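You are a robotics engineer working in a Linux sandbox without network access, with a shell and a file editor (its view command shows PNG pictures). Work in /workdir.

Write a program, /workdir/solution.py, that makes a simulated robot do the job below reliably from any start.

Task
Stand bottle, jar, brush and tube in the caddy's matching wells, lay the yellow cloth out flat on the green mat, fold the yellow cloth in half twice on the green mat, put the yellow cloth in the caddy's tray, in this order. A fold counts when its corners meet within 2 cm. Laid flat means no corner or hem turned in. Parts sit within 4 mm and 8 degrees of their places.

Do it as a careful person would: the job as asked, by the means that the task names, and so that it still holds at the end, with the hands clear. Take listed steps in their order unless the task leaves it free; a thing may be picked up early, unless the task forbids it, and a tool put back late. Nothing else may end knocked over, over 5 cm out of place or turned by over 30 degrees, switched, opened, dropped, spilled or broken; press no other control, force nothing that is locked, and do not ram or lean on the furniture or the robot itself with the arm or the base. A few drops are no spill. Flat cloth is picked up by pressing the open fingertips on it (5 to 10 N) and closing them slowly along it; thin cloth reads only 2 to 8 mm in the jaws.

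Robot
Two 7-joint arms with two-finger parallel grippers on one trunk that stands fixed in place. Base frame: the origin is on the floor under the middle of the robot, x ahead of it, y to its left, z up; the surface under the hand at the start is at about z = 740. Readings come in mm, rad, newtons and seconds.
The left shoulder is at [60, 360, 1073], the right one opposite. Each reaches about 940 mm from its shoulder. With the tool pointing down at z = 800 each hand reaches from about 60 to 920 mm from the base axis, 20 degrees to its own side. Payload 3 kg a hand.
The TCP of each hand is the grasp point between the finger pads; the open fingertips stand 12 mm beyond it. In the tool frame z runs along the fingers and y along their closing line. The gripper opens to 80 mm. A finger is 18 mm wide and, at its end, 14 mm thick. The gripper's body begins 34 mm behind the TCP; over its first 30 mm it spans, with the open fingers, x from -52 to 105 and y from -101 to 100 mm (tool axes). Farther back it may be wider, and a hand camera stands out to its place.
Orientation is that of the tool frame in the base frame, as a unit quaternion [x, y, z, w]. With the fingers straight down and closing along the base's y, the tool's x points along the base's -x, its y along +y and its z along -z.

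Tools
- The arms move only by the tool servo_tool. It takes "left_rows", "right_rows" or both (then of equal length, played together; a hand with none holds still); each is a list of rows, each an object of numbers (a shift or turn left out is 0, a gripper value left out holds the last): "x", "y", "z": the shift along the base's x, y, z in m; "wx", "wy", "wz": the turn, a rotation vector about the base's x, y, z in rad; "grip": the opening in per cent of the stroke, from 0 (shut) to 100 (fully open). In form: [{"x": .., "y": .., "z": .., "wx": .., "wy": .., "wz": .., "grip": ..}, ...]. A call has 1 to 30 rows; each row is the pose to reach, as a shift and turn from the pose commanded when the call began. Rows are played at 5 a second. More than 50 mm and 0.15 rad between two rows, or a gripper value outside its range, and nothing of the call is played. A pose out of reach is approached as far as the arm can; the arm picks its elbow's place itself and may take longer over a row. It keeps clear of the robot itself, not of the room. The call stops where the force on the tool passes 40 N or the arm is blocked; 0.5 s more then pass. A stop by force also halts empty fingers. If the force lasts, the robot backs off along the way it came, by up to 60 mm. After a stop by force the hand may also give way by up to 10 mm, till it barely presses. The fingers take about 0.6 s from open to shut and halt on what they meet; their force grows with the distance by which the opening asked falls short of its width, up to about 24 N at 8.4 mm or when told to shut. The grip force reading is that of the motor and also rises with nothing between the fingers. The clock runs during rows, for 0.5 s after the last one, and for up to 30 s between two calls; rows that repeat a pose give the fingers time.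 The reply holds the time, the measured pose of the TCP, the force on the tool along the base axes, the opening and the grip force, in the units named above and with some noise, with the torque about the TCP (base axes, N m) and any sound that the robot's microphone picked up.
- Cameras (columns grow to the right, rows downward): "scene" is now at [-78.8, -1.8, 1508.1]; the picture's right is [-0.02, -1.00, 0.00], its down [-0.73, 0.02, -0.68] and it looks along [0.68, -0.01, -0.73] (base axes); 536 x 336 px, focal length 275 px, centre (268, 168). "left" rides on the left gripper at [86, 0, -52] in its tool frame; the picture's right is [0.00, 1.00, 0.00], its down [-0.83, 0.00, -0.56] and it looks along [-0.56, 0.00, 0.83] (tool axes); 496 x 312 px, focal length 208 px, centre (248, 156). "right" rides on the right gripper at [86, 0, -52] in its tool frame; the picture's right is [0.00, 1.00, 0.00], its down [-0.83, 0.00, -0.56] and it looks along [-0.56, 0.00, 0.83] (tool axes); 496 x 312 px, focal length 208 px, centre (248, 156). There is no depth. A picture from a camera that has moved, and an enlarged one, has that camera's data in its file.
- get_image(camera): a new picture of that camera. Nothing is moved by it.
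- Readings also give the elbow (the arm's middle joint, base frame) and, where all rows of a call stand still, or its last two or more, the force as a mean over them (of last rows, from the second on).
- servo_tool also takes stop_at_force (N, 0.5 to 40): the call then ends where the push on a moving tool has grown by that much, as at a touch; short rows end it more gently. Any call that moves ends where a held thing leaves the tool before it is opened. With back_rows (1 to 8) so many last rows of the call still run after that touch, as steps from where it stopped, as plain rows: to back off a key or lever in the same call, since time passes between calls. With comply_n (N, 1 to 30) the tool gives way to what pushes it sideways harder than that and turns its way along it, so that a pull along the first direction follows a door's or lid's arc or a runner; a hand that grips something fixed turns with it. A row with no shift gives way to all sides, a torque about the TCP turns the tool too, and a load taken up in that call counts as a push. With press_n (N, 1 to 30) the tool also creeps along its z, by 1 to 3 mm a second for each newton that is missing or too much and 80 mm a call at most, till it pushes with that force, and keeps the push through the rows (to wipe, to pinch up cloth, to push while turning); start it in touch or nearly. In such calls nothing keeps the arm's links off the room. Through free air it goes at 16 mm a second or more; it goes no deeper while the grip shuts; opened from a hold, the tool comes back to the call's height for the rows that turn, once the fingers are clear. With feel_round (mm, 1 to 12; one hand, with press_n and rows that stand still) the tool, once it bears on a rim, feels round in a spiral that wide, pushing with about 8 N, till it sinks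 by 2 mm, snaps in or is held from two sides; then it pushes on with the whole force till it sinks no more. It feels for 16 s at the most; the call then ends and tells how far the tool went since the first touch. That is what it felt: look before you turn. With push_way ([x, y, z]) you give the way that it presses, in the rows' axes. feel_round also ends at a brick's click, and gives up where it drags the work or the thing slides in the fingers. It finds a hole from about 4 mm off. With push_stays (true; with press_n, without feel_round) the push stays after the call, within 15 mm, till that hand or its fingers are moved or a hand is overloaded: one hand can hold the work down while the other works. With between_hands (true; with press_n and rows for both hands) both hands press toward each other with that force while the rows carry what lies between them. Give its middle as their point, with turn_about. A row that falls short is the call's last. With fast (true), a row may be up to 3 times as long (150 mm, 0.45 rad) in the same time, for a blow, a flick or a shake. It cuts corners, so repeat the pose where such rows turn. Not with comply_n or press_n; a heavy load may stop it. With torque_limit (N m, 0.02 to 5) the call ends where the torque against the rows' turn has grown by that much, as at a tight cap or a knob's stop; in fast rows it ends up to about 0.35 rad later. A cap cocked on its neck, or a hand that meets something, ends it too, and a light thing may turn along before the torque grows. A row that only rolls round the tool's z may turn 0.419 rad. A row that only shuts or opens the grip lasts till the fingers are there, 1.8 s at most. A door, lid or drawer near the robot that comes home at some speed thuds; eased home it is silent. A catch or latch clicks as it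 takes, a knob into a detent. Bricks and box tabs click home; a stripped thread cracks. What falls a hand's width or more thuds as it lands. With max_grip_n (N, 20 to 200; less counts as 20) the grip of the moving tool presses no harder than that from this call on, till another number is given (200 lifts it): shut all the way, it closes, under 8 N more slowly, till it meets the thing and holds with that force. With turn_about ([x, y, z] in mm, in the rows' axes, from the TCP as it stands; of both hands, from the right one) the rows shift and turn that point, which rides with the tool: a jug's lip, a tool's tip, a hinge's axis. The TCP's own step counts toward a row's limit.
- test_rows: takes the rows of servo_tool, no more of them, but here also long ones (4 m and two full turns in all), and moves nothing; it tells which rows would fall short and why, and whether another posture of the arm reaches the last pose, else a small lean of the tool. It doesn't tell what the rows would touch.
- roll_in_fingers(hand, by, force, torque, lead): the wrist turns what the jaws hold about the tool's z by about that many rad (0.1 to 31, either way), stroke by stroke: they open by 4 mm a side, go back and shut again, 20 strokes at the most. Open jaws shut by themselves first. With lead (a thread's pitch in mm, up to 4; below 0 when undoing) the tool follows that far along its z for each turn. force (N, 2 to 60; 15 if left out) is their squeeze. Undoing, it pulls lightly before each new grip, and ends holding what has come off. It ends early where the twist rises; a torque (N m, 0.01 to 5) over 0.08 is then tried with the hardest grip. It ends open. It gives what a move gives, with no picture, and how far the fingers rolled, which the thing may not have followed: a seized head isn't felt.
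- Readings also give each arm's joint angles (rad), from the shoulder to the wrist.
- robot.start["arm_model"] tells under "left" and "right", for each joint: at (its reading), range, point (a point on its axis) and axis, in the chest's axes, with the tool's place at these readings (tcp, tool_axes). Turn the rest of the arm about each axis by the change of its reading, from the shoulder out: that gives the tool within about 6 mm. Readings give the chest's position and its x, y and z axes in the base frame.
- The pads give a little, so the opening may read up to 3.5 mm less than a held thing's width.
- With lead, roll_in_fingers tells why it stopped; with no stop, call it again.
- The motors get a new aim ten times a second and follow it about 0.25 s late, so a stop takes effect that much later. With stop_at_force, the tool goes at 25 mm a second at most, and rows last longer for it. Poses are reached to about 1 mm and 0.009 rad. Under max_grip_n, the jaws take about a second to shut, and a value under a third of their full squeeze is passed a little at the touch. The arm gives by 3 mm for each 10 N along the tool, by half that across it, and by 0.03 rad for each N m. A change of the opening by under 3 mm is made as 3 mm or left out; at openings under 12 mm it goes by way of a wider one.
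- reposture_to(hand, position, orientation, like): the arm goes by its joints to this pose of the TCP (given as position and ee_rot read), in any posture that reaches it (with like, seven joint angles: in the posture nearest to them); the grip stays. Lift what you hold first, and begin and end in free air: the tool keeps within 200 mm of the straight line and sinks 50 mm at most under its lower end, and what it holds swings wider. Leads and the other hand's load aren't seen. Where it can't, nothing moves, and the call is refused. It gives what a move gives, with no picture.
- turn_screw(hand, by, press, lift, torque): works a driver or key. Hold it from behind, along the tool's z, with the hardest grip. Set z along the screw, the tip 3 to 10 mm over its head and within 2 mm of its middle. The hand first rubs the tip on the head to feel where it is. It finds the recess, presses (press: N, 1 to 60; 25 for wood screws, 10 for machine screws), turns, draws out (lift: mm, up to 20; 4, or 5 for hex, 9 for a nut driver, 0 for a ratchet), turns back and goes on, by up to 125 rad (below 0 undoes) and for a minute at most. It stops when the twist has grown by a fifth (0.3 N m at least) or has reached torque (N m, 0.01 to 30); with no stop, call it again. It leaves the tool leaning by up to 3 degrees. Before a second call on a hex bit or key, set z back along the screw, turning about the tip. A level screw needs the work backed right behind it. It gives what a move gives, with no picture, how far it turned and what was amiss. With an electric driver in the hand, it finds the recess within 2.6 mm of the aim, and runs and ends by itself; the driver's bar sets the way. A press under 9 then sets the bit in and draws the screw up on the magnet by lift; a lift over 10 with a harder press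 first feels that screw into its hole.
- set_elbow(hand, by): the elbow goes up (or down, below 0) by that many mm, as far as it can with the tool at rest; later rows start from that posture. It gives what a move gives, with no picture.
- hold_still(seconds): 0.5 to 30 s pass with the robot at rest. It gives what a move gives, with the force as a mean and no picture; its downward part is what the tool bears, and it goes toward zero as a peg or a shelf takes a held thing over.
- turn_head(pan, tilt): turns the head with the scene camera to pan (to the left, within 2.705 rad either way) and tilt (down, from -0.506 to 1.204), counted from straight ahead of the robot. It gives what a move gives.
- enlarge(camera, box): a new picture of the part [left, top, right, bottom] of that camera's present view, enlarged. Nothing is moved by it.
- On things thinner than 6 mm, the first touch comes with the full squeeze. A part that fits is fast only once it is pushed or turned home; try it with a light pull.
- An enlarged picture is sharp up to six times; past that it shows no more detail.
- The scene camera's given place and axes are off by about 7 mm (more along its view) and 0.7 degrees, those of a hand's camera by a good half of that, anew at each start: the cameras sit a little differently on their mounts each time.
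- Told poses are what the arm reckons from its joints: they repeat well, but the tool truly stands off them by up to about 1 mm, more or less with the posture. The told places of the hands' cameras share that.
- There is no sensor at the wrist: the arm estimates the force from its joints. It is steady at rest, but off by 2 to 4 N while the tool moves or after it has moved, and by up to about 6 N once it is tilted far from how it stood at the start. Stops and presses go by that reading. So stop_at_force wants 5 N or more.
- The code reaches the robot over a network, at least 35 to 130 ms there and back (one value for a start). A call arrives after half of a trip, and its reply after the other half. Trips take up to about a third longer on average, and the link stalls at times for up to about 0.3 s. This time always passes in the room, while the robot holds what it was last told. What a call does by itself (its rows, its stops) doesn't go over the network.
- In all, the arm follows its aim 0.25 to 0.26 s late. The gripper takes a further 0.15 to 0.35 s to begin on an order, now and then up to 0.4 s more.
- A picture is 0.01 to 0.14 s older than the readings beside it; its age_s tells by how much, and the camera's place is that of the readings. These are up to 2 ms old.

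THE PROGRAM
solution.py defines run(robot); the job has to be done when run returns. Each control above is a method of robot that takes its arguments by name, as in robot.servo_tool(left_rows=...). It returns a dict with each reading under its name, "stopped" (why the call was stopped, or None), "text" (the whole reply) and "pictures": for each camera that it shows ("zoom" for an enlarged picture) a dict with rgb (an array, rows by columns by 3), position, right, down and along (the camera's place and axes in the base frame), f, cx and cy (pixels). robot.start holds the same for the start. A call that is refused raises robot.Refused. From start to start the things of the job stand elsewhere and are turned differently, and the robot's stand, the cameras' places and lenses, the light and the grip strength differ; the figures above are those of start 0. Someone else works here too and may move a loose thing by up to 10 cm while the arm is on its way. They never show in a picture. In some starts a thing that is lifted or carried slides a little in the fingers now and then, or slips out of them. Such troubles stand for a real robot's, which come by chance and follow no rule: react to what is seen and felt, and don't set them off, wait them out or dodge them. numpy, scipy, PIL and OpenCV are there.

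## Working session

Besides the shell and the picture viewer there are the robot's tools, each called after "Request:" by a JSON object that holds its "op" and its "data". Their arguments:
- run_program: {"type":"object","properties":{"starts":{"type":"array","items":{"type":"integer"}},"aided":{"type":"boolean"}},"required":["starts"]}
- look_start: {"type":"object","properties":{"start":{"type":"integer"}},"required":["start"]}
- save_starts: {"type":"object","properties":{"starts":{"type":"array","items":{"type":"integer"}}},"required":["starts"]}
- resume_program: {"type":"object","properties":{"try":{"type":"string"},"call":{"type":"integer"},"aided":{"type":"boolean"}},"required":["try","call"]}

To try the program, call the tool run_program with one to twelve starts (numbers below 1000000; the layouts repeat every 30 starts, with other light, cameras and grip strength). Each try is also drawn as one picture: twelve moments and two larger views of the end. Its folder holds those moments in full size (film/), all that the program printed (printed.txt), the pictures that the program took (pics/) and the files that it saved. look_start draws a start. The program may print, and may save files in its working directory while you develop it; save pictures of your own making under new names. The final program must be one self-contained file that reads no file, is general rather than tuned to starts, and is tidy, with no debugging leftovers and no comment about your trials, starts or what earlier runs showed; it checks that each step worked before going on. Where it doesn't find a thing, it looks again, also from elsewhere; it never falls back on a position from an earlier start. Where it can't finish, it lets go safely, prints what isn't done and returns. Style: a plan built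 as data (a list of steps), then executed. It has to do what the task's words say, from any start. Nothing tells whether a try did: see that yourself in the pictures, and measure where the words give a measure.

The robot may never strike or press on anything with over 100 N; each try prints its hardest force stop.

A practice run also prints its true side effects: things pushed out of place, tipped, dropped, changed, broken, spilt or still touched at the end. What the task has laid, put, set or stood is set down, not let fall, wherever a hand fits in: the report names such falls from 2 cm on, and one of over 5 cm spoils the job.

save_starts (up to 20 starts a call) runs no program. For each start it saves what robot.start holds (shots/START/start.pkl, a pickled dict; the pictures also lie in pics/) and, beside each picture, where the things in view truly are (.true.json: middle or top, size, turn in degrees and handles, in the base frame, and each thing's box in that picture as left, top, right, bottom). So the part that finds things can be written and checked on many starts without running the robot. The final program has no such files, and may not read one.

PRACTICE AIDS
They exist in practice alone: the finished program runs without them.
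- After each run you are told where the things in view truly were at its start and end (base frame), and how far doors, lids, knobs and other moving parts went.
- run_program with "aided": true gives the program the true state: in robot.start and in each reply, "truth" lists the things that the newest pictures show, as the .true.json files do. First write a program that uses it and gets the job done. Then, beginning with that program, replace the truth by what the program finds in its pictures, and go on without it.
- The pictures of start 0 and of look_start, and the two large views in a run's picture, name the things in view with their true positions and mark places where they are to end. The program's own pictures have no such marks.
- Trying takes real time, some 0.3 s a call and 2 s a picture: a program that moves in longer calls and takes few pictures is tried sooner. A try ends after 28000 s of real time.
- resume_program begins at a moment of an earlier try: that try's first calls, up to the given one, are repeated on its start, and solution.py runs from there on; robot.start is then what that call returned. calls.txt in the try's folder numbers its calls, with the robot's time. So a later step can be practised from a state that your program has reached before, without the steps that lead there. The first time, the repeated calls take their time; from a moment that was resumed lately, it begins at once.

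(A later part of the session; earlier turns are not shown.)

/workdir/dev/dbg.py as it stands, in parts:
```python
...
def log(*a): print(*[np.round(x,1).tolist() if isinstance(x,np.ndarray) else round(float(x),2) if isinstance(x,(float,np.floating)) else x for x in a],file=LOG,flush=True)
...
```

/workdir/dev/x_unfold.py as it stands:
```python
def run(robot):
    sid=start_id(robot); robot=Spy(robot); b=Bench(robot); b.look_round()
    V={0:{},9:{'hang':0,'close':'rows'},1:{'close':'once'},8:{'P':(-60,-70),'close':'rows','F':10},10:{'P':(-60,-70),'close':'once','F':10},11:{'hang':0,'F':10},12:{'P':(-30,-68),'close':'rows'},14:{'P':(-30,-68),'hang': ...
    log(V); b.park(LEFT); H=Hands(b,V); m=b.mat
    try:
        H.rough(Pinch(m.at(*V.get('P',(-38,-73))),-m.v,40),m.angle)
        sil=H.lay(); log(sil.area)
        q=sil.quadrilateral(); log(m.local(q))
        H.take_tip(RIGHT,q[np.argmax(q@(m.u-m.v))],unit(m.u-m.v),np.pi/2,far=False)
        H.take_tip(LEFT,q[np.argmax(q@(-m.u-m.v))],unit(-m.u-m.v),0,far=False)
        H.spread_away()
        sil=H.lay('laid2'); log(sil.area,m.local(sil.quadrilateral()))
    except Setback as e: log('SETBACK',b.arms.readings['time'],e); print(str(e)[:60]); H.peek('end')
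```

```bash
cd /workdir; python dev/sum.py 031 | cut -c1-200 | head -150
```

```text
== start0
   o0.21#31 SPREAD R2.0 L2.0 s271 | 241 a tip of the cloth lies out of reach [lay_out,find_an_edge,take_tip]
   o0.69#40 | 253 
   SPREAD R2.4 L2.6 s376 R2.2 s241 o0.74#53 | 348 
   NEAR L2.2 R2.4 s240 o0.9#60 st17 g[5,14,12,1] t[3,14,62,14] a804 | 387 
   SIDE L3.0 Rx R2.2 s231 o0.91#69 st23 g[1,8,6,19] t[14,4,13,35] a818 | 442 
   TURN L2.4 Rx R2.2 s229 o0.69#78 | 491 
   NEAR L2.2 R2.4 s230 o0.96#85 st25 g[6,4,36,2] t[4,1,71,15] a852 | 529 
   SIDE L3.4 Rx R2.0 s231 o0.97#94 st12 g[5,5,1,11] t[3,1,5,13] a862 | DONE 582 flat
   L2.4 R2.4 o0.5#102 m[3,16] [298,149,293,152] st6 g[8,7,3,1] | DONE 619 FOLD1
   L4.0 R11.2 | 641 an arm fell short of its aim [fold,lead,move]
   o0.21#108 m[14,26,35,65,79,89] [127,148,142,137] st34 g[11,18,9,7] | 667 
   o0.21#110 m[14,26,35,65,79,89] [127,148,142,138] st60 g[12,18,9,8] | 668 
   SPREAD R4.0 R1.6 L2.4 s249 R2.2 s250 o0.47#124 | 776 
   NEAR L3.6 R2.6 s236 o0.72#131 | 817 
== start1
   o0.21#31 SPREAD R2.4 L2.4 s299 Rx R10.0 s272 o0.54#46 | 308 
   SPREAD R2.2 L2.8 s298 R2.2 s232 o0.66#59 | 395 
   NEAR Lx R3.2 L2.2 s190 o0.84#68 st28 g[9,3,38,1] t[9,37,90,8] a746 | 446 
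   SIDE L2.8 Rx R2.4 s227 o0.93#77 st14 g[11,5,6,18] t[9,6,16,44] a828 | 500 
   SIDE L2.0 R2.2 s240 o0.92#84 st20 g[26,7,8,14] t[41,11,11,42] a810 | 542 
   TURN Lx R2.8 L2.4 s234 o0.76#93 | 590 
   NEAR L2.8 R2.2 s234 o0.82#100 st22 g[7,3,28,18] t[6,25,105,31] a732 | 630 
   NEAR L2.8 R2.6 s227 o0.78#107 | 668 
   TURN L2.2 R2.6 s219 o0.71#114 | 706 
   SPREAD R2.4 L3.6 s327 R2.4 s181 o0.59#127 | 798 
   NEAR L2.4 R2.8 s184 o0.83#134 st25 g[4,36,10,18] t[6,69,40,35] a742 | 838 
== start2
   o0.21#46 SPREAD R2.0 L2.3 s311 R2.0 s217 o0.58#59 | 396 
   NEAR L2.3 R2.3 s226 o0.96#66 st7 g[2,5,1,3] t[5,3,3,9] a852 | DONE 438 flat
   L2.3 R2.3 o0.51#74 m[7,17] [304,150,296,151] st6 g[8,4,0,1] | DONE 476 FOLD1
   | 482 the cloth lies out of reach [fold,take,fitted_together]
   o0.51#78 m[7,17] [304,149,296,151] st6 g[8,4,1,1] | 496 the cloth lies out of reach [fold,take,fitted_together]
   o0.51#82 m[7,17] [304,149,296,151] st7 g[8,5,1,1] | 511 the cloth lies out of reach [fold,take,fitted_together]
   o0.51#86 m[7,17] [304,150,296,150] st6 g[8,4,0,1] | 525 the cloth lies out of reach [fold,take,fitted_together]
   o0.51#90 m[7,17] [304,149,296,151] st6 g[8,4,0,1] | 539 the cloth lies out of reach [fold,take,fitted_together]
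   o0.51#94 m[7,17] [303,149,296,151] st6 g[8,4,1,1] | 554 the cloth lies out of reach [fold,take,fitted_together]
   o0.51#98 m[7,17] [304,149,296,151] st6 g[8,4,1,1] | 568 the cloth lies out of reach [fold,take,fitted_together]
   o0.51#102 m[7,17] [304,149,296,151] st6 g[8,4,1,1] | 581 the cloth lies out of reach [fold,take,fitted_together]
   o0.51#106 m[7,17] [304,150,296,151] st6 g[8,4,1,1]
== start3
   o0.21#31 SPREAD R2.2 L2.6 s293 R2.9 s203 o0.48#44 | 296 
   NEAR L3.5 R2.9 s231 o0.51#51 | 338 
   NEAR L1.8 R3.0 s268 **40N@371.7 o0.85#58 st45 g[58,1,16,5] t[77,23,8,4] a736 | 379 
   TURN L2.2 R3.0 s244 o0.66#65 | 419 
   NEAR L2.9 R2.2 s235 o0.93#72 st15 g[3,2,1,20] t[5,16,4,46] a805 | 462 
   SIDE Lx R2.9 L2.2 s241 o0.94#81 st12 g[16,4,8,1] t[39,11,7,6] a826 | 518 
   SIDE L2.4 R1.8 s232 o0.92#88 st14 g[8,20,1,2] t[11,41,11,3] a808 | 559 
   TURN L2.4 R2.2 s228 o0.66#95 | 598 
   SPREAD R1.3 L2.6 s343 R2.2 s229 o0.58#108 | 697 
   NEAR Lx R3.8 L2.6 s184 o0.76#117 | 754 
   SIDE L2.6 Rx R2.4 s227 o0.95#126 st20 g[4,5,1,18] t[5,7,2,30] a827 | 805 
== start4
   o0.21#93 SPREAD R2.1 L2.3 s291 R2.1 s194 o0.54#106 | 684 
   NEAR L2.1 R2.3 s229 o0.96#113 st5 g[4,6,5,6] t[7,6,3,6] a847 | DONE 722 flat
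   L2.5 R2.5 o0.5#121 m[9,22] [306,148,298,153] st13 g[16,6,1,2] | 758 
   o0.5#123 m[9,22] [305,148,298,153] st13 g[15,6,0,2] | 759 
   SPREAD R2.3 L1.9 s340 R2.3 s280 o0.63#136 | 854 
== start5
   o0.21#34 SPREAD R2.0 L2.0 s318 R2.0 s240 o0.6#47 | 295 
   SPREAD R1.9 Lx L2.4 s349 R2.2 s234 o0.72#62 | 400 
   SPREAD R1.9 L2.8 s343 Rx R8.6 s221 o0.63#77 | 511 
   NEAR L2.5 R2.4 s226 o0.93#84 st12 g[7,5,5,4] t[7,16,5,1] a805 | DONE 549 flat
   L3.0 R2.5 o0.5#92 m[9,20] [303,150,289,148] st14 g[20,4,1,1] | 586 
   o0.5#94 m[9,20] [304,150,288,148] st14 g[20,4,1,1] | 588 
   SPREAD R1.9 L9.2 s343 R2.2 s248 o0.66#107 | 682 
   NEAR Lx R3.0 L2.4 s224 o0.93#116 st14 g[3,3,9,0] t[3,12,14,6] a826 | DONE 733 flat
   L2.5 R2.5 o0.49#124 m[6,9] [295,148,292,148] st6 g[7,3,2,3] | DONE 771 FOLD1
   L4.1 R4.4 | 795 an arm fell short of its aim [fold,lead,move]
   o0.24#130 | 825 
   o0.24#132 | 827 
== start7
   o0.21#31 SPREAD R2.4 L2.8 s304 Rx R2.2 s218 o0.77#46 | 308 
   NEAR Lx R2.2 L2.2 s228 o0.93#55 st20 g[4,8,26,6] t[5,7,26,6] a810 | 362 
   SIDE L2.2 R1.7 s245 o0.99#62 st8 g[3,6,9,1] t[7,6,1,5] a851 | DONE 405 flat
   L2.2 R2.2 o0.52#70 m[7,12] [295,148,298,147] st3 g[3,4,2,2] | DONE 443 FOLD1
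   L3.6 R2.2 | 467 an arm fell short of its aim [fold,lead,move]
   o0.44#76 | 489 
   o0.44#78 | 490 
   | 490 the end of the cloth is out of sight [lay_out,edge,tip]
   o0.44#80 | 496 
   | 496 the end of the cloth is out of sight [lay_out,edge,tip]
   o0.44#82 | 501 
   | 501 the end of the cloth is out of sight [lay_out,edge,tip]
   o0.44#84 | 506 
   | 506 the end of the cloth is out of sight [lay_out,edge,tip]
   o0.44#86 | 512 
   | 512 the end of the cloth is out of sight [lay_out,edge,tip]
   o0.44#88 | 518 
   | 518 the end of the cloth is out of sight [lay_out,edge,tip]
   o0.44#90 | 523 
   | 523 the end of the cloth is out of sight [lay_out,edge,tip]
   o0.44#92 | 528 
   | 528 the end of the cloth is out of sight [lay_out,edge,tip]
   o0.44#94 | 534 
   | 534 the end of the cloth is out of sight [lay_out,edge,tip]
   o0.44#96 | 539 
   | 539 the end of the cloth is out of sight [lay_out,edge,tip]
   o0.44#98 | 544 
   | 544 the end of the cloth is out of sight [lay_out,edge,tip]
   o0.44#100 | 549 
   | 549 the end of the cloth is out of sight [lay_out,edge,tip]
   o0.44#102 | 555 
   | 555 the end of the cloth is out of sight [lay_out,edge,tip]
   o0.44#104 | 560 
   | 560 the end of the cloth is out of sight [lay_out,edge,tip]
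   o0.44#106 | 565 
   | 565 the end of the cloth is out of sight [lay_out,edge,tip]
   o0.44#108 | 571 
   | 571 the end of the cloth is out of sight [lay_out,edge,tip]
   o0.44#110 | 578 
   | 578 the end of the cloth is out of sight [lay_out,edge,tip]
   o0.44#112 | 583 
   | 583 the end of the cloth is out of sight [lay_out,edge,tip]
   o0.44#114 | 588 
   | 588 the end of the cloth is out of sight [lay_out,edge,tip]
   o0.44#116 | 594 
   | 594 the end of the cloth is out of sight [lay_out,edge,tip]
   o0.44#118 | 599 
   | 599 the end of the cloth is out of sight [lay_out,edge,tip]
   o0.44#120 | 604 
   | 604 the end of the cloth is out of sight [lay_out,edge,tip]
   o0.44#122 | 610 
   | 610 the end of the cloth is out of sight [lay_out,edge,tip]
   o0.44#124 | 617 
   | 617 the end of the cloth is out of sight [lay_out,edge,tip]
   o0.44#126 | 622 
   | 622 the end of the cloth is out of sight [lay_out,edge,tip]
   o0.44#128 | 629 
   | 629 the end of the cloth is out of sight [lay_out,edge,tip]
   o0.44#130 | 635 
   | 635 the end of the cloth is out of sight [lay_out,edge,tip]
   o0.44#132 | 640 
   | 640 the end of the cloth is out of sight [lay_out,edge,tip]
   o0.44#134 | 646 
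   | 646 the end of the cloth is out of sight [lay_out,edge,tip]
   o0.44#136 | 652 
   | 652 the end of the cloth is out of sight [lay_out,edge,tip]
   o0.44#138 | 657 
   | 657 the end of the cloth is out of sight [lay_out,edge,tip]
   o0.44#140 | 663 
   | 663 the end of the cloth is out of sight [lay_out,edge,tip]
   o0.44#142 | 669 
   | 669 the end of the cloth is out of sight [lay_out,edge,tip]
   o0.44#144 | 674 
   | 674 the end of the cloth is out of sight [lay_out,edge,tip]
   o0.44#146 | 680 
   | 680 the end of the cloth is out of sight [lay_out,edge,tip]
   o0.44#148 | 686 
   | 686 the end of the cloth is out of sight [lay_out,edge,tip]
```

```bash
cd /workdir; cat dev/x_rub.py; ls -la dev/x_rub.py dev/x_unfold.py dev/x_shake.py; ls -d runs/* | sed 's/_start.*//' | uniq -c; grep -l RUB runs/*/log.txt | head; python dev/sum.py 032 | cut -c1-160 | head -90
```

```text
def run(robot):
    DBG['sid']=0; robot=Spy(robot)
    bench=Bench(robot); DBG['bench']=bench; f=Folding(bench); A=bench.arms
    bench.look_round(); bench.survey_caddy(); m=bench.mat
    for k in range(3):
        cloth=f.survey(); cs=f.corners(cloth); g=cloth.gaps(cs); i=int(np.argmax(g))
        if g[i]<8: break
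        inward=unit(level(cloth.middle-cs[i],0)); fold=cloth.tip(-inward); depth=(fold-cs[i])@inward; p=cs[i]+(depth+9)*inward
        yaw=bench.nearest_yaw(LEFT,p,heading(inward),np.pi); log('rub',depth,m.local(p),yaw)
        bench.travel({LEFT:pose(level(p,TABLE+45),yaw)},{LEFT:0})
        A.move({LEFT:pose(level(p,TABLE+22),yaw)},step=6)
        A.jaws({LEFT:[0]*6},press_n=8)
        for j in range(4):
            A.play({LEFT:[dict(zip('xyz',map(float,inward*.005*n))) for n in (1,2,3,4)]},press_n=8)
            bench.cameras.look('scene'); true_cloth(m,'rub %d'%j); log(m.local(A.position(LEFT)),A.height(LEFT),A.force(LEFT))
        A.shift([LEFT],50*UP,step=15)
    else: f.survey()
-rw-r--r-- 1 agent agent 1013 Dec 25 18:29 dev/x_rub.py
-rw-r--r-- 1 agent agent 1384 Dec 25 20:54 dev/x_shake.py
-rw-r--r-- 1 agent agent  907 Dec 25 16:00 dev/x_unfold.py
      1 runs/003
      1 runs/004
      1 runs/005
      4 runs/006
      6 runs/007
      6 runs/008
      3 runs/009
      5 runs/010
      4 runs/011
      1 runs/012
      1 runs/013
      1 runs/014
      8 runs/015
      4 runs/016
      6 runs/017
      8 runs/018
      8 runs/019
     10 runs/020
     10 runs/021
     12 runs/022
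     12 runs/023
      1 runs/024
      1 runs/025
     12 runs/026
     10 runs/027
     12 runs/028
     10 runs/029
      1 runs/030
     12 runs/031
     12 runs/032
      1 runs/033
      1 runs/034
      1 runs/035
      1 runs/036
      1 runs/037
== start0
   o0.21#11 SPREAD R2.4 L2.4 s310 Rx R2.4 s193 o0.54#26 | 140 
   NEAR L2.4 R2.4 s229 pre#30[[-159,41,-240],[130,15,-258]] A#31[[-158,30,-245],[134,21,-257]] B#32[[-155,12,-247],[133,19,-256]] C#33[[-155,16,-248],[133,22,-2
   NEAR L2.2 R2.4 s235 pre#41[[-160,10,-243],[132,24,-259]] A#42[[-107,-38,-247],[130,25,-259]] B#43[[-104,-40,-246],[130,21,-259]] C#44[[-104,-39,-247],[128,22
   TURN L2.2 R2.4 s236 o0.67#55 | 324 
   NEAR L2.4 Rx R2.2 s233 pre#61[[-130,11,-261],[152,9,-247]] A#62[[-125,11,-264],[158,6,-245]] B#63[[-128,12,-262],[155,10,-247]] C#64[[-125,15,-263],[158,13,-
== start1
   o0.21#11 SPREAD R9.8 R3.2 R2.0 Lx L2.0 s261 R2.4 s198 o0.75#28 | 169 
   NEAR L2.4 R2.0 s241 pre#32[[-142,45,-251],[126,-11,-275]] B#33[[-142,3,-255],[128,-9,-277]] C#34[[-136,-1,-255],[131,-8,-275]] A#35[[-137,12,-256],[132,-6,-2
   SIDE L1.8 R2.4 s230 pre#43[[-125,-9,-282],[150,-5,-259]] B#44[[-127,-15,-279],[145,-3,-261]] C#45[[-121,-19,-283],[150,2,-257]] A#46[[-122,-19,-280],[146,0,-
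   SIDE L2.4 R2.0 s248 pre#54[[-152,30,-252],[127,-9,-279]] B#55[[-148,24,-254],[129,-4,-278]] C#56[[-149,27,-253],[132,0,-277]] A#57[[-148,22,-254],[132,3,-277
== start2
   o0.21#11 SPREAD R2.0 L2.3 s293 Rx R2.3 s237 o0.45#26 | 147 
   SPREAD R2.0 L2.3 s322 | 208 a tip of the cloth lies out of reach [lay_out,find_an_edge,take_tip]
   o0.38#35 | 221 
   SPREAD R2.0 L3.2 s310 R1.7 s212 o0.72#48 | 315 
   NEAR L2.3 R2.0 s230 pre#52[[-165,52,-243],[101,0,-248]] C#53[[-155,71,-243],[102,2,-248]] A#54[[-159,57,-244],[104,7,-248]] B#55[[-159,52,-244],[106,4,-248]]
== start3
   o0.21#11 SPREAD R8.2 R1.8 L2.6 s309 R1.9 s242 o0.64#25 | 152 
   NEAR L2.2 R2.6 s223 pre#29[[-138,-13,-257],[125,16,-248]] A#30[[-134,-17,-259],[135,26,-247]] B#31[[-133,-20,-258],[132,18,-248]] C#32[[-128,-25,-258],[133,1
   NEAR L1.9 R2.4 s230 pre#40[[-123,-9,-279],[143,10,-252]] A#41[[-124,-13,-281],[137,-25,-255]] B#42[[-123,-19,-280],[145,-25,-254]] C#43[[-125,-18,-279],[144,
   SIDE L2.4 Rx R1.9 s230 pre#53[[-139,-11,-254],[131,-18,-280]] A#54[[-133,-3,-257],[134,-18,-280]] B#55[[-136,-11,-259],[135,-20,-279]] C#56[[-138,-9,-257],[1
== start4
   o0.21#11 SPREAD R2.1 L2.5 s310 R2.1 s213 o0.59#24 | 129 
   NEAR L2.5 R2.5 s213 pre#28[[-145,41,-240],[58,-10,-243]] B#29[[-150,42,-238],[63,-7,-248]] C#30[[-135,23,-250],[60,-3,-242]] A#31[[-132,16,-247],[58,-7,-242]
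   SIDE L2.3 R2.5 s234 pre#39[[-89,1,-255],[160,13,-250]] B#40[[-85,-6,-257],[161,10,-247]] C#41[[-85,-12,-255],[160,13,-248]] A#42[[-90,0,-258],[160,17,-247]] 
   TURN L2.3 R2.5 s245 o0.77#53 | 309 
   NEAR Lx R2.1 L2.7 s228 pre#59[[-157,21,-256],[115,2,-251]] B#60[[-155,32,-255],[118,6,-255]] C#61[[-148,37,-258],[123,9,-251]] A#62[[-151,37,-255],[118,8,-25
== start5
   o0.21#11 SPREAD R2.2 L3.1 s274 R2.0 s263 o0.51#24 | 131 
   SPREAD R1.9 L2.8 s285 R2.3 s279 o0.67#37 | 223 
   NEAR L2.6 R3.1 s215 pre#41[[-97,14,-230],[127,12,-243]] C#42[[-99,5,-232],[130,10,-243]] A#43[[-97,16,-233],[132,30,-243]] B#44[[-98,12,-234],[132,31,-244]] 
   SIDE Lx R2.5 Lx L2.8 s224 pre#56[[-146,-13,-263],[120,3,-252]] C#57[[-143,-13,-264],[117,-4,-250]] A#58[[-144,-13,-263],[116,-4,-249]] B#59[[-142,-12,-264],[
== start7
   o0.21#11 SPREAD R2.0 L2.2 s299 R2.0 s216 o0.6#24 | 134 
   NEAR L2.4 R2.2 s228 pre#28[[-167,42,-228],[119,12,-246]] B#29[[-160,45,-231],[123,16,-245]] C#30[[-159,52,-230],[123,25,-245]] A#31[[-155,56,-231],[124,28,-2
   L2.9 R2.2 o0.49#43 m[6,12] [299,152,290,140] st6 g[7,2,1,0] | 244 
   o0.49#45 m[6,12] [299,152,290,141] st6 g[7,2,1,0] | 246 
   SPREAD R2.1 L2.2 s288 R2.0 s242 o0.48#58 | 342 
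== start8
   o0.21#11 SPREAD R1.9 L2.2 s314 R2.0 s218 o0.67#24 | 140 
   NEAR L1.9 R2.2 s238 pre#28[[-157,32,-244],[124,23,-260]] C#29[[-158,29,-244],[123,27,-261]] A#30[[-156,36,-245],[124,34,-259]] B#31[[-154,32,-246],[125,40,-2
   L2.4 R2.4 o0.5#43 m[12,40] [316,146,289,162] st23 g[22,5,2,1] | 256 
   o0.5#45 m[12,40] [316,147,288,161] st22 g[22,6,2,1] | 258 
   SPREAD R1.9 L2.0 s349 R2.4 s211 o0.6#58 | 360 
== start9
   o0.21#11 SPREAD R1.9 L3.1 s297 R1.9 s224 o0.6#24 | 133 
   NEAR Lx R2.3 L2.3 s228 pre#30[[-148,-6,-243],[110,-20,-251]] A#31[[-157,11,-242],[110,-17,-252]] B#32[[-146,-13,-243],[110,-12,-256]] C#33[[-148,-10,-248],[1
   NEAR Lx R2.3 L2.1 s229 pre#43[[-138,9,-276],[138,-19,-253]] A#44[[-137,14,-277],[128,-12,-254]] B#45[[-135,13,-277],[119,-29,-253]] C#46[[-137,14,-276],[122,
   L2.3 R2.3 o0.5#58 m[3,11] [300,147,290,148] st6 g[8,6,2,5] | DONE 337 FOLD1
== start13
   o0.21#11 SPREAD R1.9 L2.4 s313 R1.9 s218 o0.62#24 | 144 
   NEAR Lx R3.1 L1.9 s213 pre#30[[-111,43,-258],[78,-18,-194]] B#31[[-111,34,-261],[84,-41,-187]] C#32[[-111,35,-262],[73,-46,-184]] A#33[[-109,35,-262],[111,-4
   SIDE L2.4 R1.9 s239 pre#41[[-136,19,-253],[122,-11,-278]] B#42[[-132,19,-256],[129,-10,-276]] C#43[[-135,13,-254],[128,-10,-277]] A#44[[-129,30,-256],[129,-8
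   L2.4 R2.4 o0.49#56 m[4,10] [293,151,294,146] st5 g[3,8,2,1] | DONE 349 FOLD1
== start17
   o0.21#11 SPREAD R2.4 L3.1 s295 Rx R10.8 s222 o0.71#26 | 145 
   NEAR Lx R2.4 L2.4 s228 pre#32[[-152,41,-252],[133,17,-258]] C#33[[-152,54,-249],[131,32,-257]] A#34[[-151,41,-251],[134,24,-257]] B#35[[-149,34,-252],[135,21
   L2.4 R2.4 o0.52#47 m[5,14] [300,145,295,151] st6 g[9,5,1,3] | DONE 262 FOLD1
   R10.8 o0.26#54 | 298 
   o0.26#56 | 301 
   o0.26#58 | 305 
   SPREAD Rx R2.1 L2.1 s306 R2.4 s239 o0.58#72 | 408 
== start24
   o0.21#11 SPREAD R2.5 L2.5 s323 R2.2 s236 o0.69#24 | 133 
   NEAR L2.5 R2.3 s230 pre#28[[-153,-17,-245],[96,6,-257]] A#29[[-136,-28,-247],[101,1,-261]] B#30[[-133,-35,-245],[101,-13,-260]] C#31[[-132,-35,-247],[100,-6,
   NEAR L2.2 R2.3 s237 pre#39[[-119,-35,-246],[108,-3,-268]] A#40[[-114,-31,-248],[105,6,-270]] B#41[[-98,-38,-247],[107,-8,-269]] C#42[[-99,-39,-247],[104,-16,
   SIDE L2.3 R2.5 s274 pre#50[[-111,-18,-172],[75,30,-242]] A#51[[-125,-21,-173],[75,25,-248]] B#52[[-134,-11,-175],[78,28,-249]] C#53[[-141,-11,-173],[77,24,-2
```

```bash
cd /workdir; for r in 024 025; do echo == $r; grep -v "^ found\|^ fills\|^caddy\|^error\|^mat" runs/$r*/log.txt | cut -c1-170 | head -40; done; python dev/sum.py 031 8 9 13 17 24 2>/dev/null| grep -v "out of sight\|^   o0.[0-9]*#[0-9]* | [0-9]* $" | cut -c1-140 | head -60
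```

```text
== 024
 spot bottle [-53.7, 51.0] 0.43
 spot jar [52.3, -49.5] 0.79
 spot brush [-48.1, -56.5] 0.76
 spot tube [45.3, 50.9] 0.76
  TRUE survey #8 [[-261, -173, 5], [28, -162, 1], [24, 121, 2], [-233, 72, 1]] 0.94 18.0
 shape [[-271.0, -171.0], [22.0, -164.0], [20.0, 125.0], [-259.0, 109.0]] sides [293.0, 289.0, 279.0, 280.0] stray 21 gaps [6.0, 1.0, 11.0, 29.0] trueoff [10.0, 6.0, 5.0,
rub 28.77 [-231.8, 82.8] -1.56
  TRUE rub 0 #9 [[-261, -173, 5], [28, -162, 1], [24, 121, 2], [-218, 57, 0]] 0.9 17.0
[-216.4, 70.1] 15.6 [-0.9, 2.9, 8.1]
  TRUE rub 1 #10 [[-261, -173, 5], [29, -163, 1], [24, 121, 2], [-204, 42, 0]] 0.86 21.0
[-201.9, 55.9] 15.8 [-1.0, 4.2, 7.1]
  TRUE rub 2 #11 [[-262, -172, 5], [29, -163, 1], [23, 122, 2], [-190, 28, 0]] 0.81 27.0
[-188.1, 41.9] 15.7 [-0.3, 2.9, 6.9]
  TRUE rub 3 #12 [[-260, -172, 5], [29, -163, 1], [23, 122, 1], [-175, 15, 0]] 0.76 35.0
[-173.4, 28.3] 15.5 [0.6, 3.4, 8.0]
  TRUE survey #14 [[-260, -172, 5], [28, -163, 1], [23, 122, 1], [-189, 17, 1]] 0.8 32.0
 shape [[-275.0, -171.0], [22.0, -164.0], [21.0, 145.0], [-234.0, 49.0]] sides [297.0, 309.0, 272.0, 224.0] stray 35 gaps [11.0, 1.0, 31.0, 40.0] trueoff [15.0, 6.0, 23.0
rub 27.42 [-203.8, 28.1] -1.39
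  TRUE rub 0 #15 [[-260, -172, 5], [28, -163, 1], [23, 122, 1], [-171, 8, 1]] 0.78 34.0
[-186.6, 18.0] 14.7 [0.2, 2.4, 6.5]
  TRUE rub 1 #16 [[-260, -172, 5], [28, -163, 1], [21, 122, 1], [-154, -4, 1]] 0.74 35.0
[-169.8, 6.4] 14.6 [-0.3, 2.8, 8.0]
  TRUE rub 2 #17 [[-260, -169, 5], [28, -163, 1], [21, 123, 1], [-138, -16, 1]] 0.7 37.0
[-153.3, -5.7] 14.8 [-0.1, 1.9, 8.4]
  TRUE rub 3 #18 [[-258, -165, 5], [31, -165, 1], [18, 124, 1], [-121, -27, 1]] 0.65 39.0
[-136.8, -16.5] 14.7 [-0.2, 2.8, 8.0]
  TRUE survey #20 [[-258, -165, 4], [31, -165, 1], [18, 124, 1], [-121, -25, 1]] 0.67 38.0
 shape [[-271.0, -168.0], [27.0, -168.0], [20.0, 122.0], [-173.0, 93.0]] sides [298.0, 290.0, 196.0, 279.0] stray 77 gaps [10.0, 1.0, 9.0, 56.0] trueoff [13.0, 5.0, 3.0, 
rub 35.13 [-150.6, 55.2] 1.33
STOP 270.7 stopped in row 4 (left hand): the force on the tool passed its limit at 40 N (the readings
  TRUE rub 0 #21 [[-258, -165, 4], [31, -165, 1], [19, 123, 1], [-120, -25, 1]] 0.66 38.0
[-146.9, 51.5] 12.7 [0.2, 0.8, 0.2]
  TRUE rub 1 #22 [[-257, -166, 4], [31, -165, 1], [18, 124, 1], [-121, -27, 1]] 0.65 38.0
[-137.0, 40.7] 12.7 [3.1, 11.0, 11.2]
STOP 273.1 stopped in row 2 (left hand): the force on the tool passed its limit at 40 N (the readings
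  TRUE rub 2 #23 [[-258, -167, 4], [31, -165, 1], [18, 124, 1], [-120, -28, 1]] 0.65 38.0
[-135.8, 37.5] 12.6 [-1.1, -0.9, -2.0]
STOP 274.4 stopped in row 4 (left hand): the force on the tool passed its limit at 40 N (the readings
  TRUE rub 3 #24 [[-258, -167, 4], [31, -165, 1], [18, 124, 1], [-120, -28, 1]] 0.64 38.0
[-132.0, 36.3] 12.6 [-1.7, -0.7, 0.2]
== 025
-160 692.17 ok [0.8, 0.5, 0.0] [0.62, 1.2, 0.3, 1.01, -0.34, 0.98, -1.43] [1.4, -0.9, -1.2]
  press [1.6, -0.5, -7.2] [-0.6, 1.5, 10.0] 
-150 702.05 ok [0.0, -0.0, 0.7] [0.64, 1.25, 0.3, 0.9, -0.33, 1.03, -1.45] [2.0, -0.4, -1.0]
  press [1.6, -1.5, -7.2] [0.4, 0.1, 9.1] 
-144 707.98 ok [0.3, -0.1, 1.2] [0.66, 1.3, 0.3, 0.8, -0.33, 1.08, -1.45] [1.9, -0.6, -0.3]
  press [1.5, -1.6, -7.2] [0.6, -0.1, 9.5] 
-138 713.91 ok [0.2, -0.5, 1.5] [0.67, 1.35, 0.3, 0.69, -0.32, 1.13, -1.48] [2.1, -1.8, -3.1]
  press [1.2, -1.3, -7.3] [-1.2, 2.2, 11.5] 
-132 719.85 ok [-1.1, 0.5, 1.0] [0.76, 1.52, 0.18, 0.36, -0.18, 1.26, -1.54] [1.5, -0.3, -1.4]
TEXT 30.2 left hand out of reach, approached as far as the arm can: row 3 (row 3: the arm is stretched; short by 0.0 mm and 0.0 rad)
  press [-1.5, 0.8, -7.0] [1.9, -1.5, 4.6] 
TEXT 33.4 left hand out of reach, approached as far as the arm can: row 6 (row 6: the arm is stretched; short by 8.0 mm and 0.0 rad)
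-126 725.78 an arm fell short of its aim [-2.1, 1.4, 35.1] [0.75, 1.42, 0.17, 0.45, -0.17, 1.27, -1.53] [2.1, -0.7, -1.5]
TEXT 34.5 left hand out of reach, approached as far as the arm can: row 3 (row 3: the arm is stretched; short by 0.0 mm and 0.0 rad)
  press [-2.0, 2.7, 25.4] [0.7, -1.0, -0.5] 
== start8
   o0.21#31 SPREAD R2.0 L2.4 s290 R2.0 s202 o0.53#44 | 289 
   NEAR L2.0 R2.0 s222 o0.96#51 st14 g[10,2,1,6] t[20,3,7,4] a832 | 330 
   SIDE L2.2 R1.9 s253 o0.93#58 st15 g[5,15,2,1] t[4,17,1,3] a808 | DONE 375 flat
   L2.2 R2.4 o0.55#66 m[34,37] [300,164,297,165] st10 g[5,12,2,1] | 413 
   o0.55#68 m[34,37] [300,164,297,165] st9 g[5,12,1,2] | 415 
   SPREAD Rx R2.0 L2.7 s348 R1.9 s249 o0.65#82 | 526 
   SPREAD Rx R2.2 L3.7 s291 R2.2 s199 o0.54#96 | 634 
   NEAR L2.0 R1.9 s229 o0.84#103 st30 g[0,10,8,7] t[13,9,21,28] a721 | 675 
   NEAR Lx R2.4 L1.9 s246 o0.93#112 st12 g[2,8,14,1] t[13,7,26,7] a811 | 729 
   SIDE L2.7 R2.4 s227 o0.93#119 st18 g[2,5,6,26] t[5,8,7,49] a811 | 772 
   TURN L2.7 R2.2 s230 o0.71#126 | 809 
== start9
   o0.21#31 SPREAD R2.1 L3.6 s299 R2.1 s229 o0.66#44 | 286 
   NEAR Lx R2.3 L2.3 s229 o0.96#53 st8 g[6,7,4,9] t[6,9,4,6] a830 | DONE 336 flat
   L2.1 R2.3 o0.49#61 m[3,11] [298,147,294,149] st6 g[7,6,1,2] | DONE 375 FOLD1
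   L6.1 R7.8 | 398 an arm fell short of its aim [fold,lead,move]
   SPREAD R4.2 R2.9 R2.1 L2.1 s304 | 511 a tip of the cloth lies out of reach [lay_out,find_an_edge,take_tip]
   SPREAD R1.7 L3.1 s337 R3.6 s203 o0.43#93 | 622 
   SPREAD R3.4 Rx R3.1 R3.4 R1.9 L1.9 s359 R2.7 s232 o0.69#110 | 773 
   NEAR L1.5 Rx R2.1 s241 o0.85#119 st26 g[4,7,23,14] t[3,7,56,9] a749 | 824 
== start13
   o0.21#31 SPREAD R1.9 L2.4 s316 Rx R2.2 s205 o0.67#46 | 330 
   NEAR Lx R2.4 Lx L2.4 s223 o0.93#57 st20 g[7,1,23,3] t[10,14,26,18] a828 | 400 
   SIDE L2.4 R1.9 s225 o0.95#64 st30 g[4,6,1,43] t[8,5,8,50] a840 | 443 
   TURN L2.2 Rx R2.4 s237 o0.78#73 | 495 
   NEAR Lx R2.4 L2.4 s228 o0.94#82 st26 g[1,1,37,5] t[1,3,39,9] a837 | 549 
   SIDE L2.4 R1.9 s238 o0.97#89 st15 g[3,8,0,17] t[5,4,7,30] a852 | 592 
   SIDE Lx R2.4 L1.9 s233 o0.97#98 st11 g[16,3,1,1] t[19,4,9,5] a851 | 652 
   TURN Lx R2.4 L2.4 s230 o0.66#107 | 704 
   NEAR L2.2 R2.6 s225 o0.79#114 | 745 
   SIDE L1.9 R2.4 s230 o0.96#121 st9 g[6,3,3,1] t[9,2,11,4] a851 | DONE 789 flat
   L2.4 R2.4 o0.49#129 m[7,13] [296,149,297,149] st3 g[5,4,1,2] | DONE 829 FOLD1
== start17
   o0.21#31 SPREAD R1.8 L2.4 s337 R2.4 s234 o0.75#44 | 301 
   NEAR Lx R2.4 Lx L2.4 s227 o0.86#55 st26 g[6,8,9,16] t[10,11,15,36] a745 | 361 
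   NEAR Lx R2.4 L2.4 s229 o0.88#64 st35 g[6,6,19,12] t[8,12,32,10] a764 | 412 
   SIDE L2.4 Rx R2.4 s233 o0.97#73 st8 g[4,3,1,4] t[7,7,1,1] a843 | DONE 465 flat
   L2.4 R2.4 o0.51#81 m[7,8] [295,145,297,149] st8 g[3,7,3,1] | DONE 503 FOLD1
   L4.2 R4.2 | 525 an arm fell short of its aim [fold,lead,move]
   SPREAD R2.1 L2.4 s299 Rx R2.4 s229 o0.72#104 | 654 
   NEAR Lx R2.1 L2.1 s228 o0.97#113 st14 g[5,4,20,4] t[7,5,37,6] a851 | 704 
   SIDE L2.8 Rx R2.1 s229 o0.97#122 st16 g[2,4,6,23] t[2,9,1,46] a840 | 759 
   SIDE Lx R3.1 L2.1 s235 o0.93#131 st20 g[20,9,4,4] t[51,14,4,6] a800 | 811 
== start24
   o0.21#31 SPREAD R2.0 L3.4 s296 R2.2 s211 o0.68#44 | 298 
   NEAR L2.2 R2.3 s232 o0.85#51 st26 g[1,2,11,20] t[16,5,17,58] a746 | 337 
   NEAR L2.2 R2.3 s231 o0.9#58 st32 g[4,1,4,8] t[24,5,9,38] a796 | 379 
   TURN L2.5 R2.5 s228 o0.68#65 | 423 
   NEAR L2.5 Rx R2.3 s230 o0.88#74 st28 g[3,9,35,3] t[4,8,60,10] a789 | 473 
   SIDE L2.3 R2.3 s237 o0.93#81 st41 g[4,2,5,6] t[8,4,11,43] a818 | 514 
   TURN Lx R2.3 L3.1 s235 o0.68#90 | 563 
   NEAR L2.5 Rx R2.3 s226 o0.89#99 st9 g[1,9,5,9] t[1,12,13,17] a798 | 611 
   SIDE Lx R2.3 L2.3 s236 o0.85#108 st47 g[7,12,5,7] t[8,10,66,49] a750 | 667 
   TURN Lx R2.3 L3.1 s232 o0.7#117 | 718 
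   NEAR L2.2 Rx R2.3 s226 o0.82#126 st30 g[7,6,37,6] t[10,24,76,14] a739 | 770 
   SIDE Lx R2.3 L2.5 s242 o0.83#135 st18 g[3,8,16,24] t[7,5,17,57] a728 | 824 
```

```bash
cd /workdir; cat > dev/tucks.py <<'EOF'
# per material corner: offset from the fitted square, across actions
import sys,re,glob,ast,numpy as np
for run in sys.argv[1:]:
  for d in sorted(glob.glob(f'/workdir/runs/{run}_*')):
    o=[];tc=None;act=''
    for l in open(d+'/log.txt'):
        if l.startswith('ACT') and l.split()[1] in('side','near','turn','spread'): act+=l.split()[1][:2].upper()
        elif 'TRUE survey' in l: tc=np.array(ast.literal_eval(re.search(r'\[\[.*\]\]',l)[0]))
        elif l.startswith(' shape [') and act and tc is not None:
            q=np.array(ast.literal_eval(re.search(r'\[\[.*?\]\]',l)[0])); a=int(re.search(r'area (\d+)',l)[1]) if 'area' in l else 0
            if a>700 and len(set(np.linalg.norm(tc[:,None,:2]-q[None],axis=2).argmin(1)))==4:
                D=np.linalg.norm(tc[:,None,:2]-q[None],axis=2)
                o.append(act+':'+','.join(('%d%s'%(D[i].min(),'abcd'[D[i].argmin()]) if D[i].min()>17 else '.') for i in range(4)))
            else: o.append(act)
            act=''
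        elif l.startswith('DONE') and 'flat' in l: o.append('FLAT')
    print(d.split('/')[-1],' '.join(o))
EOF
python dev/tucks.py 026 028 031 032
```

```text
026_start0 
026_start1 
026_start11 
026_start13 
026_start14 
026_start17 
026_start20 
026_start24 
026_start3 
026_start6 
026_start7 
026_start8 
028_start0 
028_start1 
028_start13 
028_start17 
028_start20 
028_start24 
028_start3 
028_start4 
028_start5 
028_start7 
028_start8 
028_start9 
031_start0 SP SP NE:.,.,.,61c SI:.,.,.,35d TU NE:.,.,.,70c SI:.,.,.,. FLAT SPNE
031_start1 SP SP NE:38b,.,.,90c SI:.,.,.,43d SI:42d,.,.,41a TU NE:104c,25b,.,30d NE TU SPNE:67b,.,35d,40c
031_start13 SPNE:18d,.,.,26c SI:.,.,.,49d TU NE:.,.,.,38c SI:.,.,.,29d SI:.,.,.,19a TU NE SI:.,.,.,. FLAT
031_start17 SP NE:36d,.,.,. NE:.,.,.,32c SI:.,.,.,. FLAT SPNE:.,.,.,36c SI:.,.,.,45d SI:.,.,.,50a
031_start2 SPNE:.,.,.,. FLAT
031_start24 SPNE:57d,.,.,. NE:38d,24a,.,. TU NE:60c,.,.,. SI:43d,.,.,. TU NE:.,.,.,. SI:49d,.,.,66c TU NE:76c,.,.,24b SI:57d,.,.,17c
031_start3 SPNE NE:.,.,22b,76a TU NE:.,.,.,46d SI:.,.,.,38a SI:.,.,.,40b TU SPNE SI:.,.,.,30d
031_start4 SPNE:.,.,.,. FLAT SP
031_start5 SPSP SPNE:.,.,.,. FLAT SPNE:.,.,.,. FLAT
031_start7 SP NE:.,.,.,26c SI:.,.,.,. FLAT
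031_start8 SP NE:.,20a,.,. SI:.,17b,.,. FLAT SP SPNE:.,.,27d,21c NE:.,.,.,26c SI:.,.,.,48d TU
031_start9 SPNE:.,.,.,. FLAT SP SPSP NE:.,.,56c,.
032_start0 SPNE:21d,.,.,. NE:70d,.,.,. TU NE:.,.,.,. FLAT
032_start1 SP NE:27a,.,.,. SI:.,.,32d,. SI:.,.,.,.
032_start13 SPNESI:.,.,.,. FLAT
032_start17 SPNE:.,.,.,. FLAT SP
032_start2 SP SPSPNE:.,31c,.,.
032_start24 SPNE:54d,19a,.,30c NE SI
032_start3 SP NE:69d,17a,.,. NE:.,.,21b,19c SI:.,.,.,. FLAT
032_start4 SP NE:.,.,.,76c SI:.,.,.,60d TU NE:27d,.,.,43c
032_start5 SP SP NE:.,.,.,35b SI:24b,.,.,29c
032_start7 SPNE:.,.,.,. FLAT SP
032_start8 SPNE:.,.,.,. FLAT SP
032_start9 SPNE:32d,18a,.,. NE:.,.,.,. FLAT
```

```bash
cd /workdir; cat dev/off.py; for s in 1 3 13 17; do echo == $s; grep -h "whole\|^ACT\|^ shape\|sharp\|TRUE survey" runs/031_start$s/log.txt | grep -v "ACT r" | cut -c1-200 | sed 's/\.0\b//g; s/meet.*area/area/; s/shape.*sides/sides/' | awk '!s[$0]++' | tail -28; done | cut -c1-130 | head -120
```

```text
# offline helpers: from off import *
import glob,pickle,os,sys
_src=''.join(open(f).read() for f in sorted(glob.glob('/workdir/src/*.py')))
exec(_src)
np.set_printoptions(precision=1,suppress=True,linewidth=170)
def log(*a): pass
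def load(f,white=None):
    p=pickle.load(open(f,'rb')); v=View(p,0,p.get('white',white)); v.hidden=p['hidden'].astype(np.float32); v.truth=p['truth']; v.state=p['state']; v.cam=p['cam']; return v
def true(v,name):
    for t in v.truth or []:
        if name in t['name']: return t
def save(name,im): cv2.imwrite('/workdir/tmp/'+name+'.png',np.clip(im,0,255).astype(np.uint8)[...,::-1] if im.ndim==3 else np.clip(im,0,255).astype(np.uint8))
def tile(ims,cols,name='s',w=None):
    ims=[np.dstack([i]*3) if i.ndim==2 else i for i in ims]
    if w: ims=[cv2.resize(np.float32(i),(w,int(w*i.shape[0]/i.shape[1])),interpolation=cv2.INTER_AREA if w<i.shape[1] else cv2.INTER_CUBIC) for i in ims]
    H=max(i.shape[0] for i in ims); W=max(i.shape[1] for i in ims); out=np.zeros((H*-(-len(ims)//cols),W*cols,3))
    for k,i in enumerate(ims): out[k//cols*H:k//cols*H+i.shape[0],k%cols*W:k%cols*W+i.shape[1]]=i
    save(name,out)
== 1
 sides [248, 300, 272, 282] stray 28 gaps [9, 3, 38, 1] trueoff [9, 37, 90, 8] meet [204, 221, 224
 whole 294 [2.1, 3.7] True
ACT side
  TRUE survey #77 [[53, 100, 10], [19, -168, 2], [-263, -152, 15], [-195, 103, 1]] 0.93 21
 sides [295, 287, 297, 281] stray 14 gaps [11, 5, 6, 18] trueoff [9, 6, 16, 44] meet [248, 264, 271
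 sharp [68.8, 74, 79.7, 67.2]
 whole 280.78 [0.6, 6.8] True
  TRUE survey #84 [[-276, 55, 5], [-32, 140, 1], [23, -141, 13], [-245, -156, 1]] 0.92 29
 sides [308, 300, 259, 284] stray 20 gaps [26, 7, 8, 14] trueoff [41, 11, 11, 42] meet [213, 259, 2
ACT turn
  TRUE survey #93 [[-89, 29, 17], [45, -124, 1], [-241, -165, 15], [-237, 106, 1]] 0.76 27
 sides [304, 266, 203, 304] stray 11 gaps [10, 17, 5, 18] trueoff [8, 17, 89, 30] meet [167, 204, 
 whole 292.66 [6.8, 4.8] True
  TRUE survey #100 [[-67, 40, 1], [18, -157, 1], [-264, -150, 16], [-216, 115, 1]] 0.82 27
 sides [266, 275, 246, 299] stray 22 gaps [7, 3, 28, 18] trueoff [6, 25, 105, 31] meet [167, 214, 2
 whole 298.75 [14.9, 7.1] True
 whole 280.04 [7.3, 7.4] True
  TRUE survey #107 [[-68, 19, 3], [11, -156, 16], [-264, -151, 16], [-205, 115, 1]] 0.78 32
 sides [271, 261, 226, 307] stray 18 gaps [9, 3, 14, 21] trueoff [8, 17, 101, 34] meet [168, 193, 260
 whole 299.94 [16.3, 6.1] True
  TRUE survey #114 [[-27, -202, 7], [-226, -177, 10], [-224, 105, 13], [-95, -18, 10]] 0.71 32
 sides [288, 280, 207, 261] stray 32 gaps [2, 36, 37, 3] trueoff [35, 71, 127, 10] meet [178, 196, 
 whole 258.29 [11.1, 21.4] False
  TRUE survey #127 [[-50, -154, 1], [-250, -170, 1], [-258, 85, 20], [-112, -28, 1]] 0.59 34
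 shape none 529
 whole 250.51 [3.9, 10] True
  TRUE survey #134 [[-21, -127, 1], [-249, -158, 3], [-253, 112, 19], [-33, 85, 1]] 0.83 26
 sides [284, 253, 268, 308] stray 25 gaps [4, 36, 10, 18] trueoff [6, 69, 40, 35] meet [212, 222, 230
== 3
 whole 224.58 [4, 8.1] True
ACT turn
  TRUE survey #65 [[-192, 85, 1], [29, -86, 1], [-249, -171, 1], [-223, 79, 2]] 0.66 26
 sides [310, 320, 132, 306] stray 43 gaps [1, 29, 3, 58] trueoff [3, 30, 60, 87] meet [31, 252, 2
 whole 285.65 [0.4, 6.6] True
  TRUE survey #72 [[41, 108, 3], [13, -164, 1], [-276, -158, 1], [-212, 94, 5]] 0.93 17
 sides [284, 285, 280, 291] stray 15 gaps [3, 2, 1, 20] trueoff [5, 16, 4, 46] meet [254, 260, 274
 sharp [70.8, 70.8, 68.8, 74]
 whole 288.25 [7.1, 1.2] True
ACT side
  TRUE survey #81 [[-296, 99, 2], [-10, 126, 5], [29, -156, 1], [-241, -151, 7]] 0.94 14
 sides [290, 299, 287, 275] stray 12 gaps [16, 4, 8, 1] trueoff [39, 11, 7, 6] meet [256, 270, 285
 sharp [64.1, 72.9, 74, 69.8]
 whole 274.54 [4, 9.7] True
  TRUE survey #88 [[-258, -153, 3], [-261, 134, 6], [21, 141, 4], [-6, -116, 4]] 0.92 12
 sides [292, 275, 288, 282] stray 14 gaps [8, 20, 1, 2] trueoff [11, 41, 11, 3] meet [254, 258, 283
 sharp [63, 72.9, 72.4, 68.2]
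  TRUE survey #95 [[-236, 112, 2], [-120, 39, 1], [41, -193, 1], [-213, -163, 1]] 0.66 24
 sides [300, 295, 171, 308] stray 31 gaps [16, 18, 32, 24] trueoff [29, 18, 48, 22] meet [137, 222,
 whole 281.01 [17.3, 0.9] True
  TRUE survey #108 [[-242, 120, 8], [-244, -170, 2], [-10, -191, 1], [-60, 0, 9]] 0.58 36
 shape none 516
 whole 255.82 [3.9, 4.1] True
  TRUE survey #117 [[-261, 124, 1], [-249, -167, 7], [-13, -181, 6], [-27, 29, 9]] 0.76 29
 sides [239, 254, 247, 294] stray 20 gaps [9, 5, 28, 5] trueoff [10, 19, 62, 4] meet [210, 237, 25
 whole 291.52 [3.6, 3.6] True
  TRUE survey #126 [[-268, -155, 3], [21, -162, 3], [37, 120, 9], [-222, 111, 9]] 0.95 12
 sides [292, 288, 280, 289] stray 20 gaps [4, 5, 1, 18] trueoff [5, 7, 2, 30] meet [260, 270, 282
== 13
  TRUE survey #64 [[-272, -155, 9], [18, -156, 5], [21, 133, 7], [-235, 103, 1]] 0.95 13
 sides [295, 297, 290, 287] stray 30 gaps [4, 6, 1, 43] trueoff [8, 5, 8, 50] meet [258, 261, 289
 whole 298.14 [11.1, 5] False
ACT turn
  TRUE survey #73 [[-234, 118, 2], [-249, -171, 7], [41, -185, 9], [-79, 28, 1]] 0.78 20
 sides [306, 255, 244, 309] stray 52 gaps [2, 14, 45, 18] trueoff [3, 13, 81, 18] meet [179, 244, 26
 whole 290.42 [2.3, 2] True
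  TRUE survey #82 [[-284, 122, 4], [-272, -164, 7], [19, -155, 8], [-23, 105, 1]] 0.94 13
 sides [290, 290, 289, 295] stray 26 gaps [1, 1, 37, 5] trueoff [1, 3, 39, 9] meet [262, 263, 286
 whole 294.74 [2.8, 3.2] True
  TRUE survey #89 [[-265, -166, 5], [25, -159, 8], [25, 128, 9], [-246, 116, 15]] 0.97 19
 sides [291, 296, 292, 291] stray 15 gaps [3, 8, 0, 17] trueoff [5, 4, 7, 30] meet [271, 283, 287
 sharp [72.4, 73.4, 77.1, 72.9]
 whole 291.54 [1.9, 1.2] True
  TRUE survey #98 [[22, -154, 7], [-2, 130, 10], [-290, 112, 8], [-256, -164, 20]] 0.97 20
 sides [290, 295, 292, 288] stray 11 gaps [16, 3, 1, 1] trueoff [19, 4, 9, 5] meet [278, 279, 286
 sharp [58.9, 72.9, 76.6, 77.1]
  TRUE survey #107 [[-233, -171, 6], [47, -119, 4], [-184, 5, 2], [-243, 112, 13]] 0.66 37
 sides [300, 290, 156, 303] stray 19 gaps [0, 36, 11, 11] trueoff [1, 33, 117, 23] meet [123, 182,
 whole 276.65 [4, 5] True
  TRUE survey #114 [[-267, -151, 5], [15, -156, 13], [30, 38, 13], [-224, 130, 13]] 0.79 32
 sides [270, 265, 255, 300] stray 46 gaps [4, 9, 28, 3] trueoff [5, 24, 53, 14] meet [195, 271, 282.
 whole 294.4 [0.3, 2.4] True
  TRUE survey #121 [[17, -156, 7], [7, 127, 15], [-278, 129, 9], [-270, -159, 7]] 0.96 15
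 sides [294, 295, 290, 285] stray 9 gaps [6, 3, 3, 1] trueoff [9, 2, 11, 4] meet [284, 285, 287, 2
 sharp [70.8, 72.4, 75, 79.7]
  TRUE survey #129 [[-5, -168, 9], [-7, -165, 3], [-302, -172, 1], [-292, -177, 8]] 0.49 13
 sides [296, 149, 297, 149] stray 3 gaps [5, 4, 1, 2] trueoff [6, 0, 146, 143] meet [7, 13, 285,
== 17
 whole 251.04 [4.4, 3.3] False
 whole 290.27 [3.3, 5] True
  TRUE survey #64 [[-282, 121, 1], [-269, -166, 7], [22, -149, 3], [6, 83, 2]] 0.88 23
 sides [291, 269, 265, 301] stray 35 gaps [6, 6, 19, 12] trueoff [8, 12, 32, 10] meet [232, 287, 2
 whole 290.02 [2.9, 3.6] True
ACT side
  TRUE survey #73 [[-261, -163, 5], [28, -162, 7], [31, 120, 9], [-258, 129, 2]] 0.97 10
 sides [290, 287, 290, 293] stray 8 gaps [4, 3, 1, 4] trueoff [7, 7, 1, 1] meet [281, 289, 289, 2
 sharp [72.4, 76, 69.8, 70.3]
  TRUE survey #81 [[-300, -169, 8], [-10, -170, 8], [-9, -167, 2], [-303, -166, 1]] 0.51 13
 sides [295, 145, 297, 149] stray 8 gaps [3, 7, 3, 1] trueoff [6, 8, 135, 142] meet [7, 8, 290, 
  TRUE survey #87 [[-216, -105, 1], [-179, 40, 1], [-168, -7, 3], [-163, -51, 1]] 0.22 49
 sides [117, 206, 131, 120] stray 37 gaps [4, 17, 13, 7] trueoff [47, 95, 13, 108] meet [44, 49,
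  TRUE survey #89 [[-216, -105, 1], [-179, 40, 1], [-168, -7, 3], [-163, -51, 1]] 0.22 49
 sides [119, 209, 132, 118] stray 45 gaps [4, 20, 13, 7] trueoff [46, 98, 13, 109] meet [44, 49,
  TRUE survey #104 [[34, -173, 1], [-257, -168, 1], [-239, 116, 9], [-94, 12, 8]] 0.72 29
 shape none 623
 whole 287.26 [2.4, 4.4] True
  TRUE survey #113 [[24, -145, 7], [-268, -166, 1], [-289, 123, 2], [-21, 106, 1]] 0.97 15
 sides [298, 291, 287, 291] stray 14 gaps [5, 4, 20, 4] trueoff [7, 5, 37, 6] meet [254, 268, 290
 sharp [71.4, 70.8, 61.5, 69.3]
 whole 294.9 [4.9, 3.1] True
  TRUE survey #122 [[30, 129, 3], [22, -159, 1], [-271, -157, 1], [-224, 102, 1]] 0.97 15
 sides [286, 297, 293, 283] stray 16 gaps [2, 4, 6, 23] trueoff [2, 9, 1, 46] meet [256, 263, 288
 sharp [69.3, 69.8, 67.2, 73.4]
 whole 295.22 [10, 1.4] True
  TRUE survey #131 [[-301, 106, 3], [-13, 127, 4], [17, -158, 2], [-254, -113, 1]] 0.93 17
 sides [291, 295, 295, 261] stray 20 gaps [20, 9, 4, 4] trueoff [51, 14, 4, 6] meet [224, 276, 286
```

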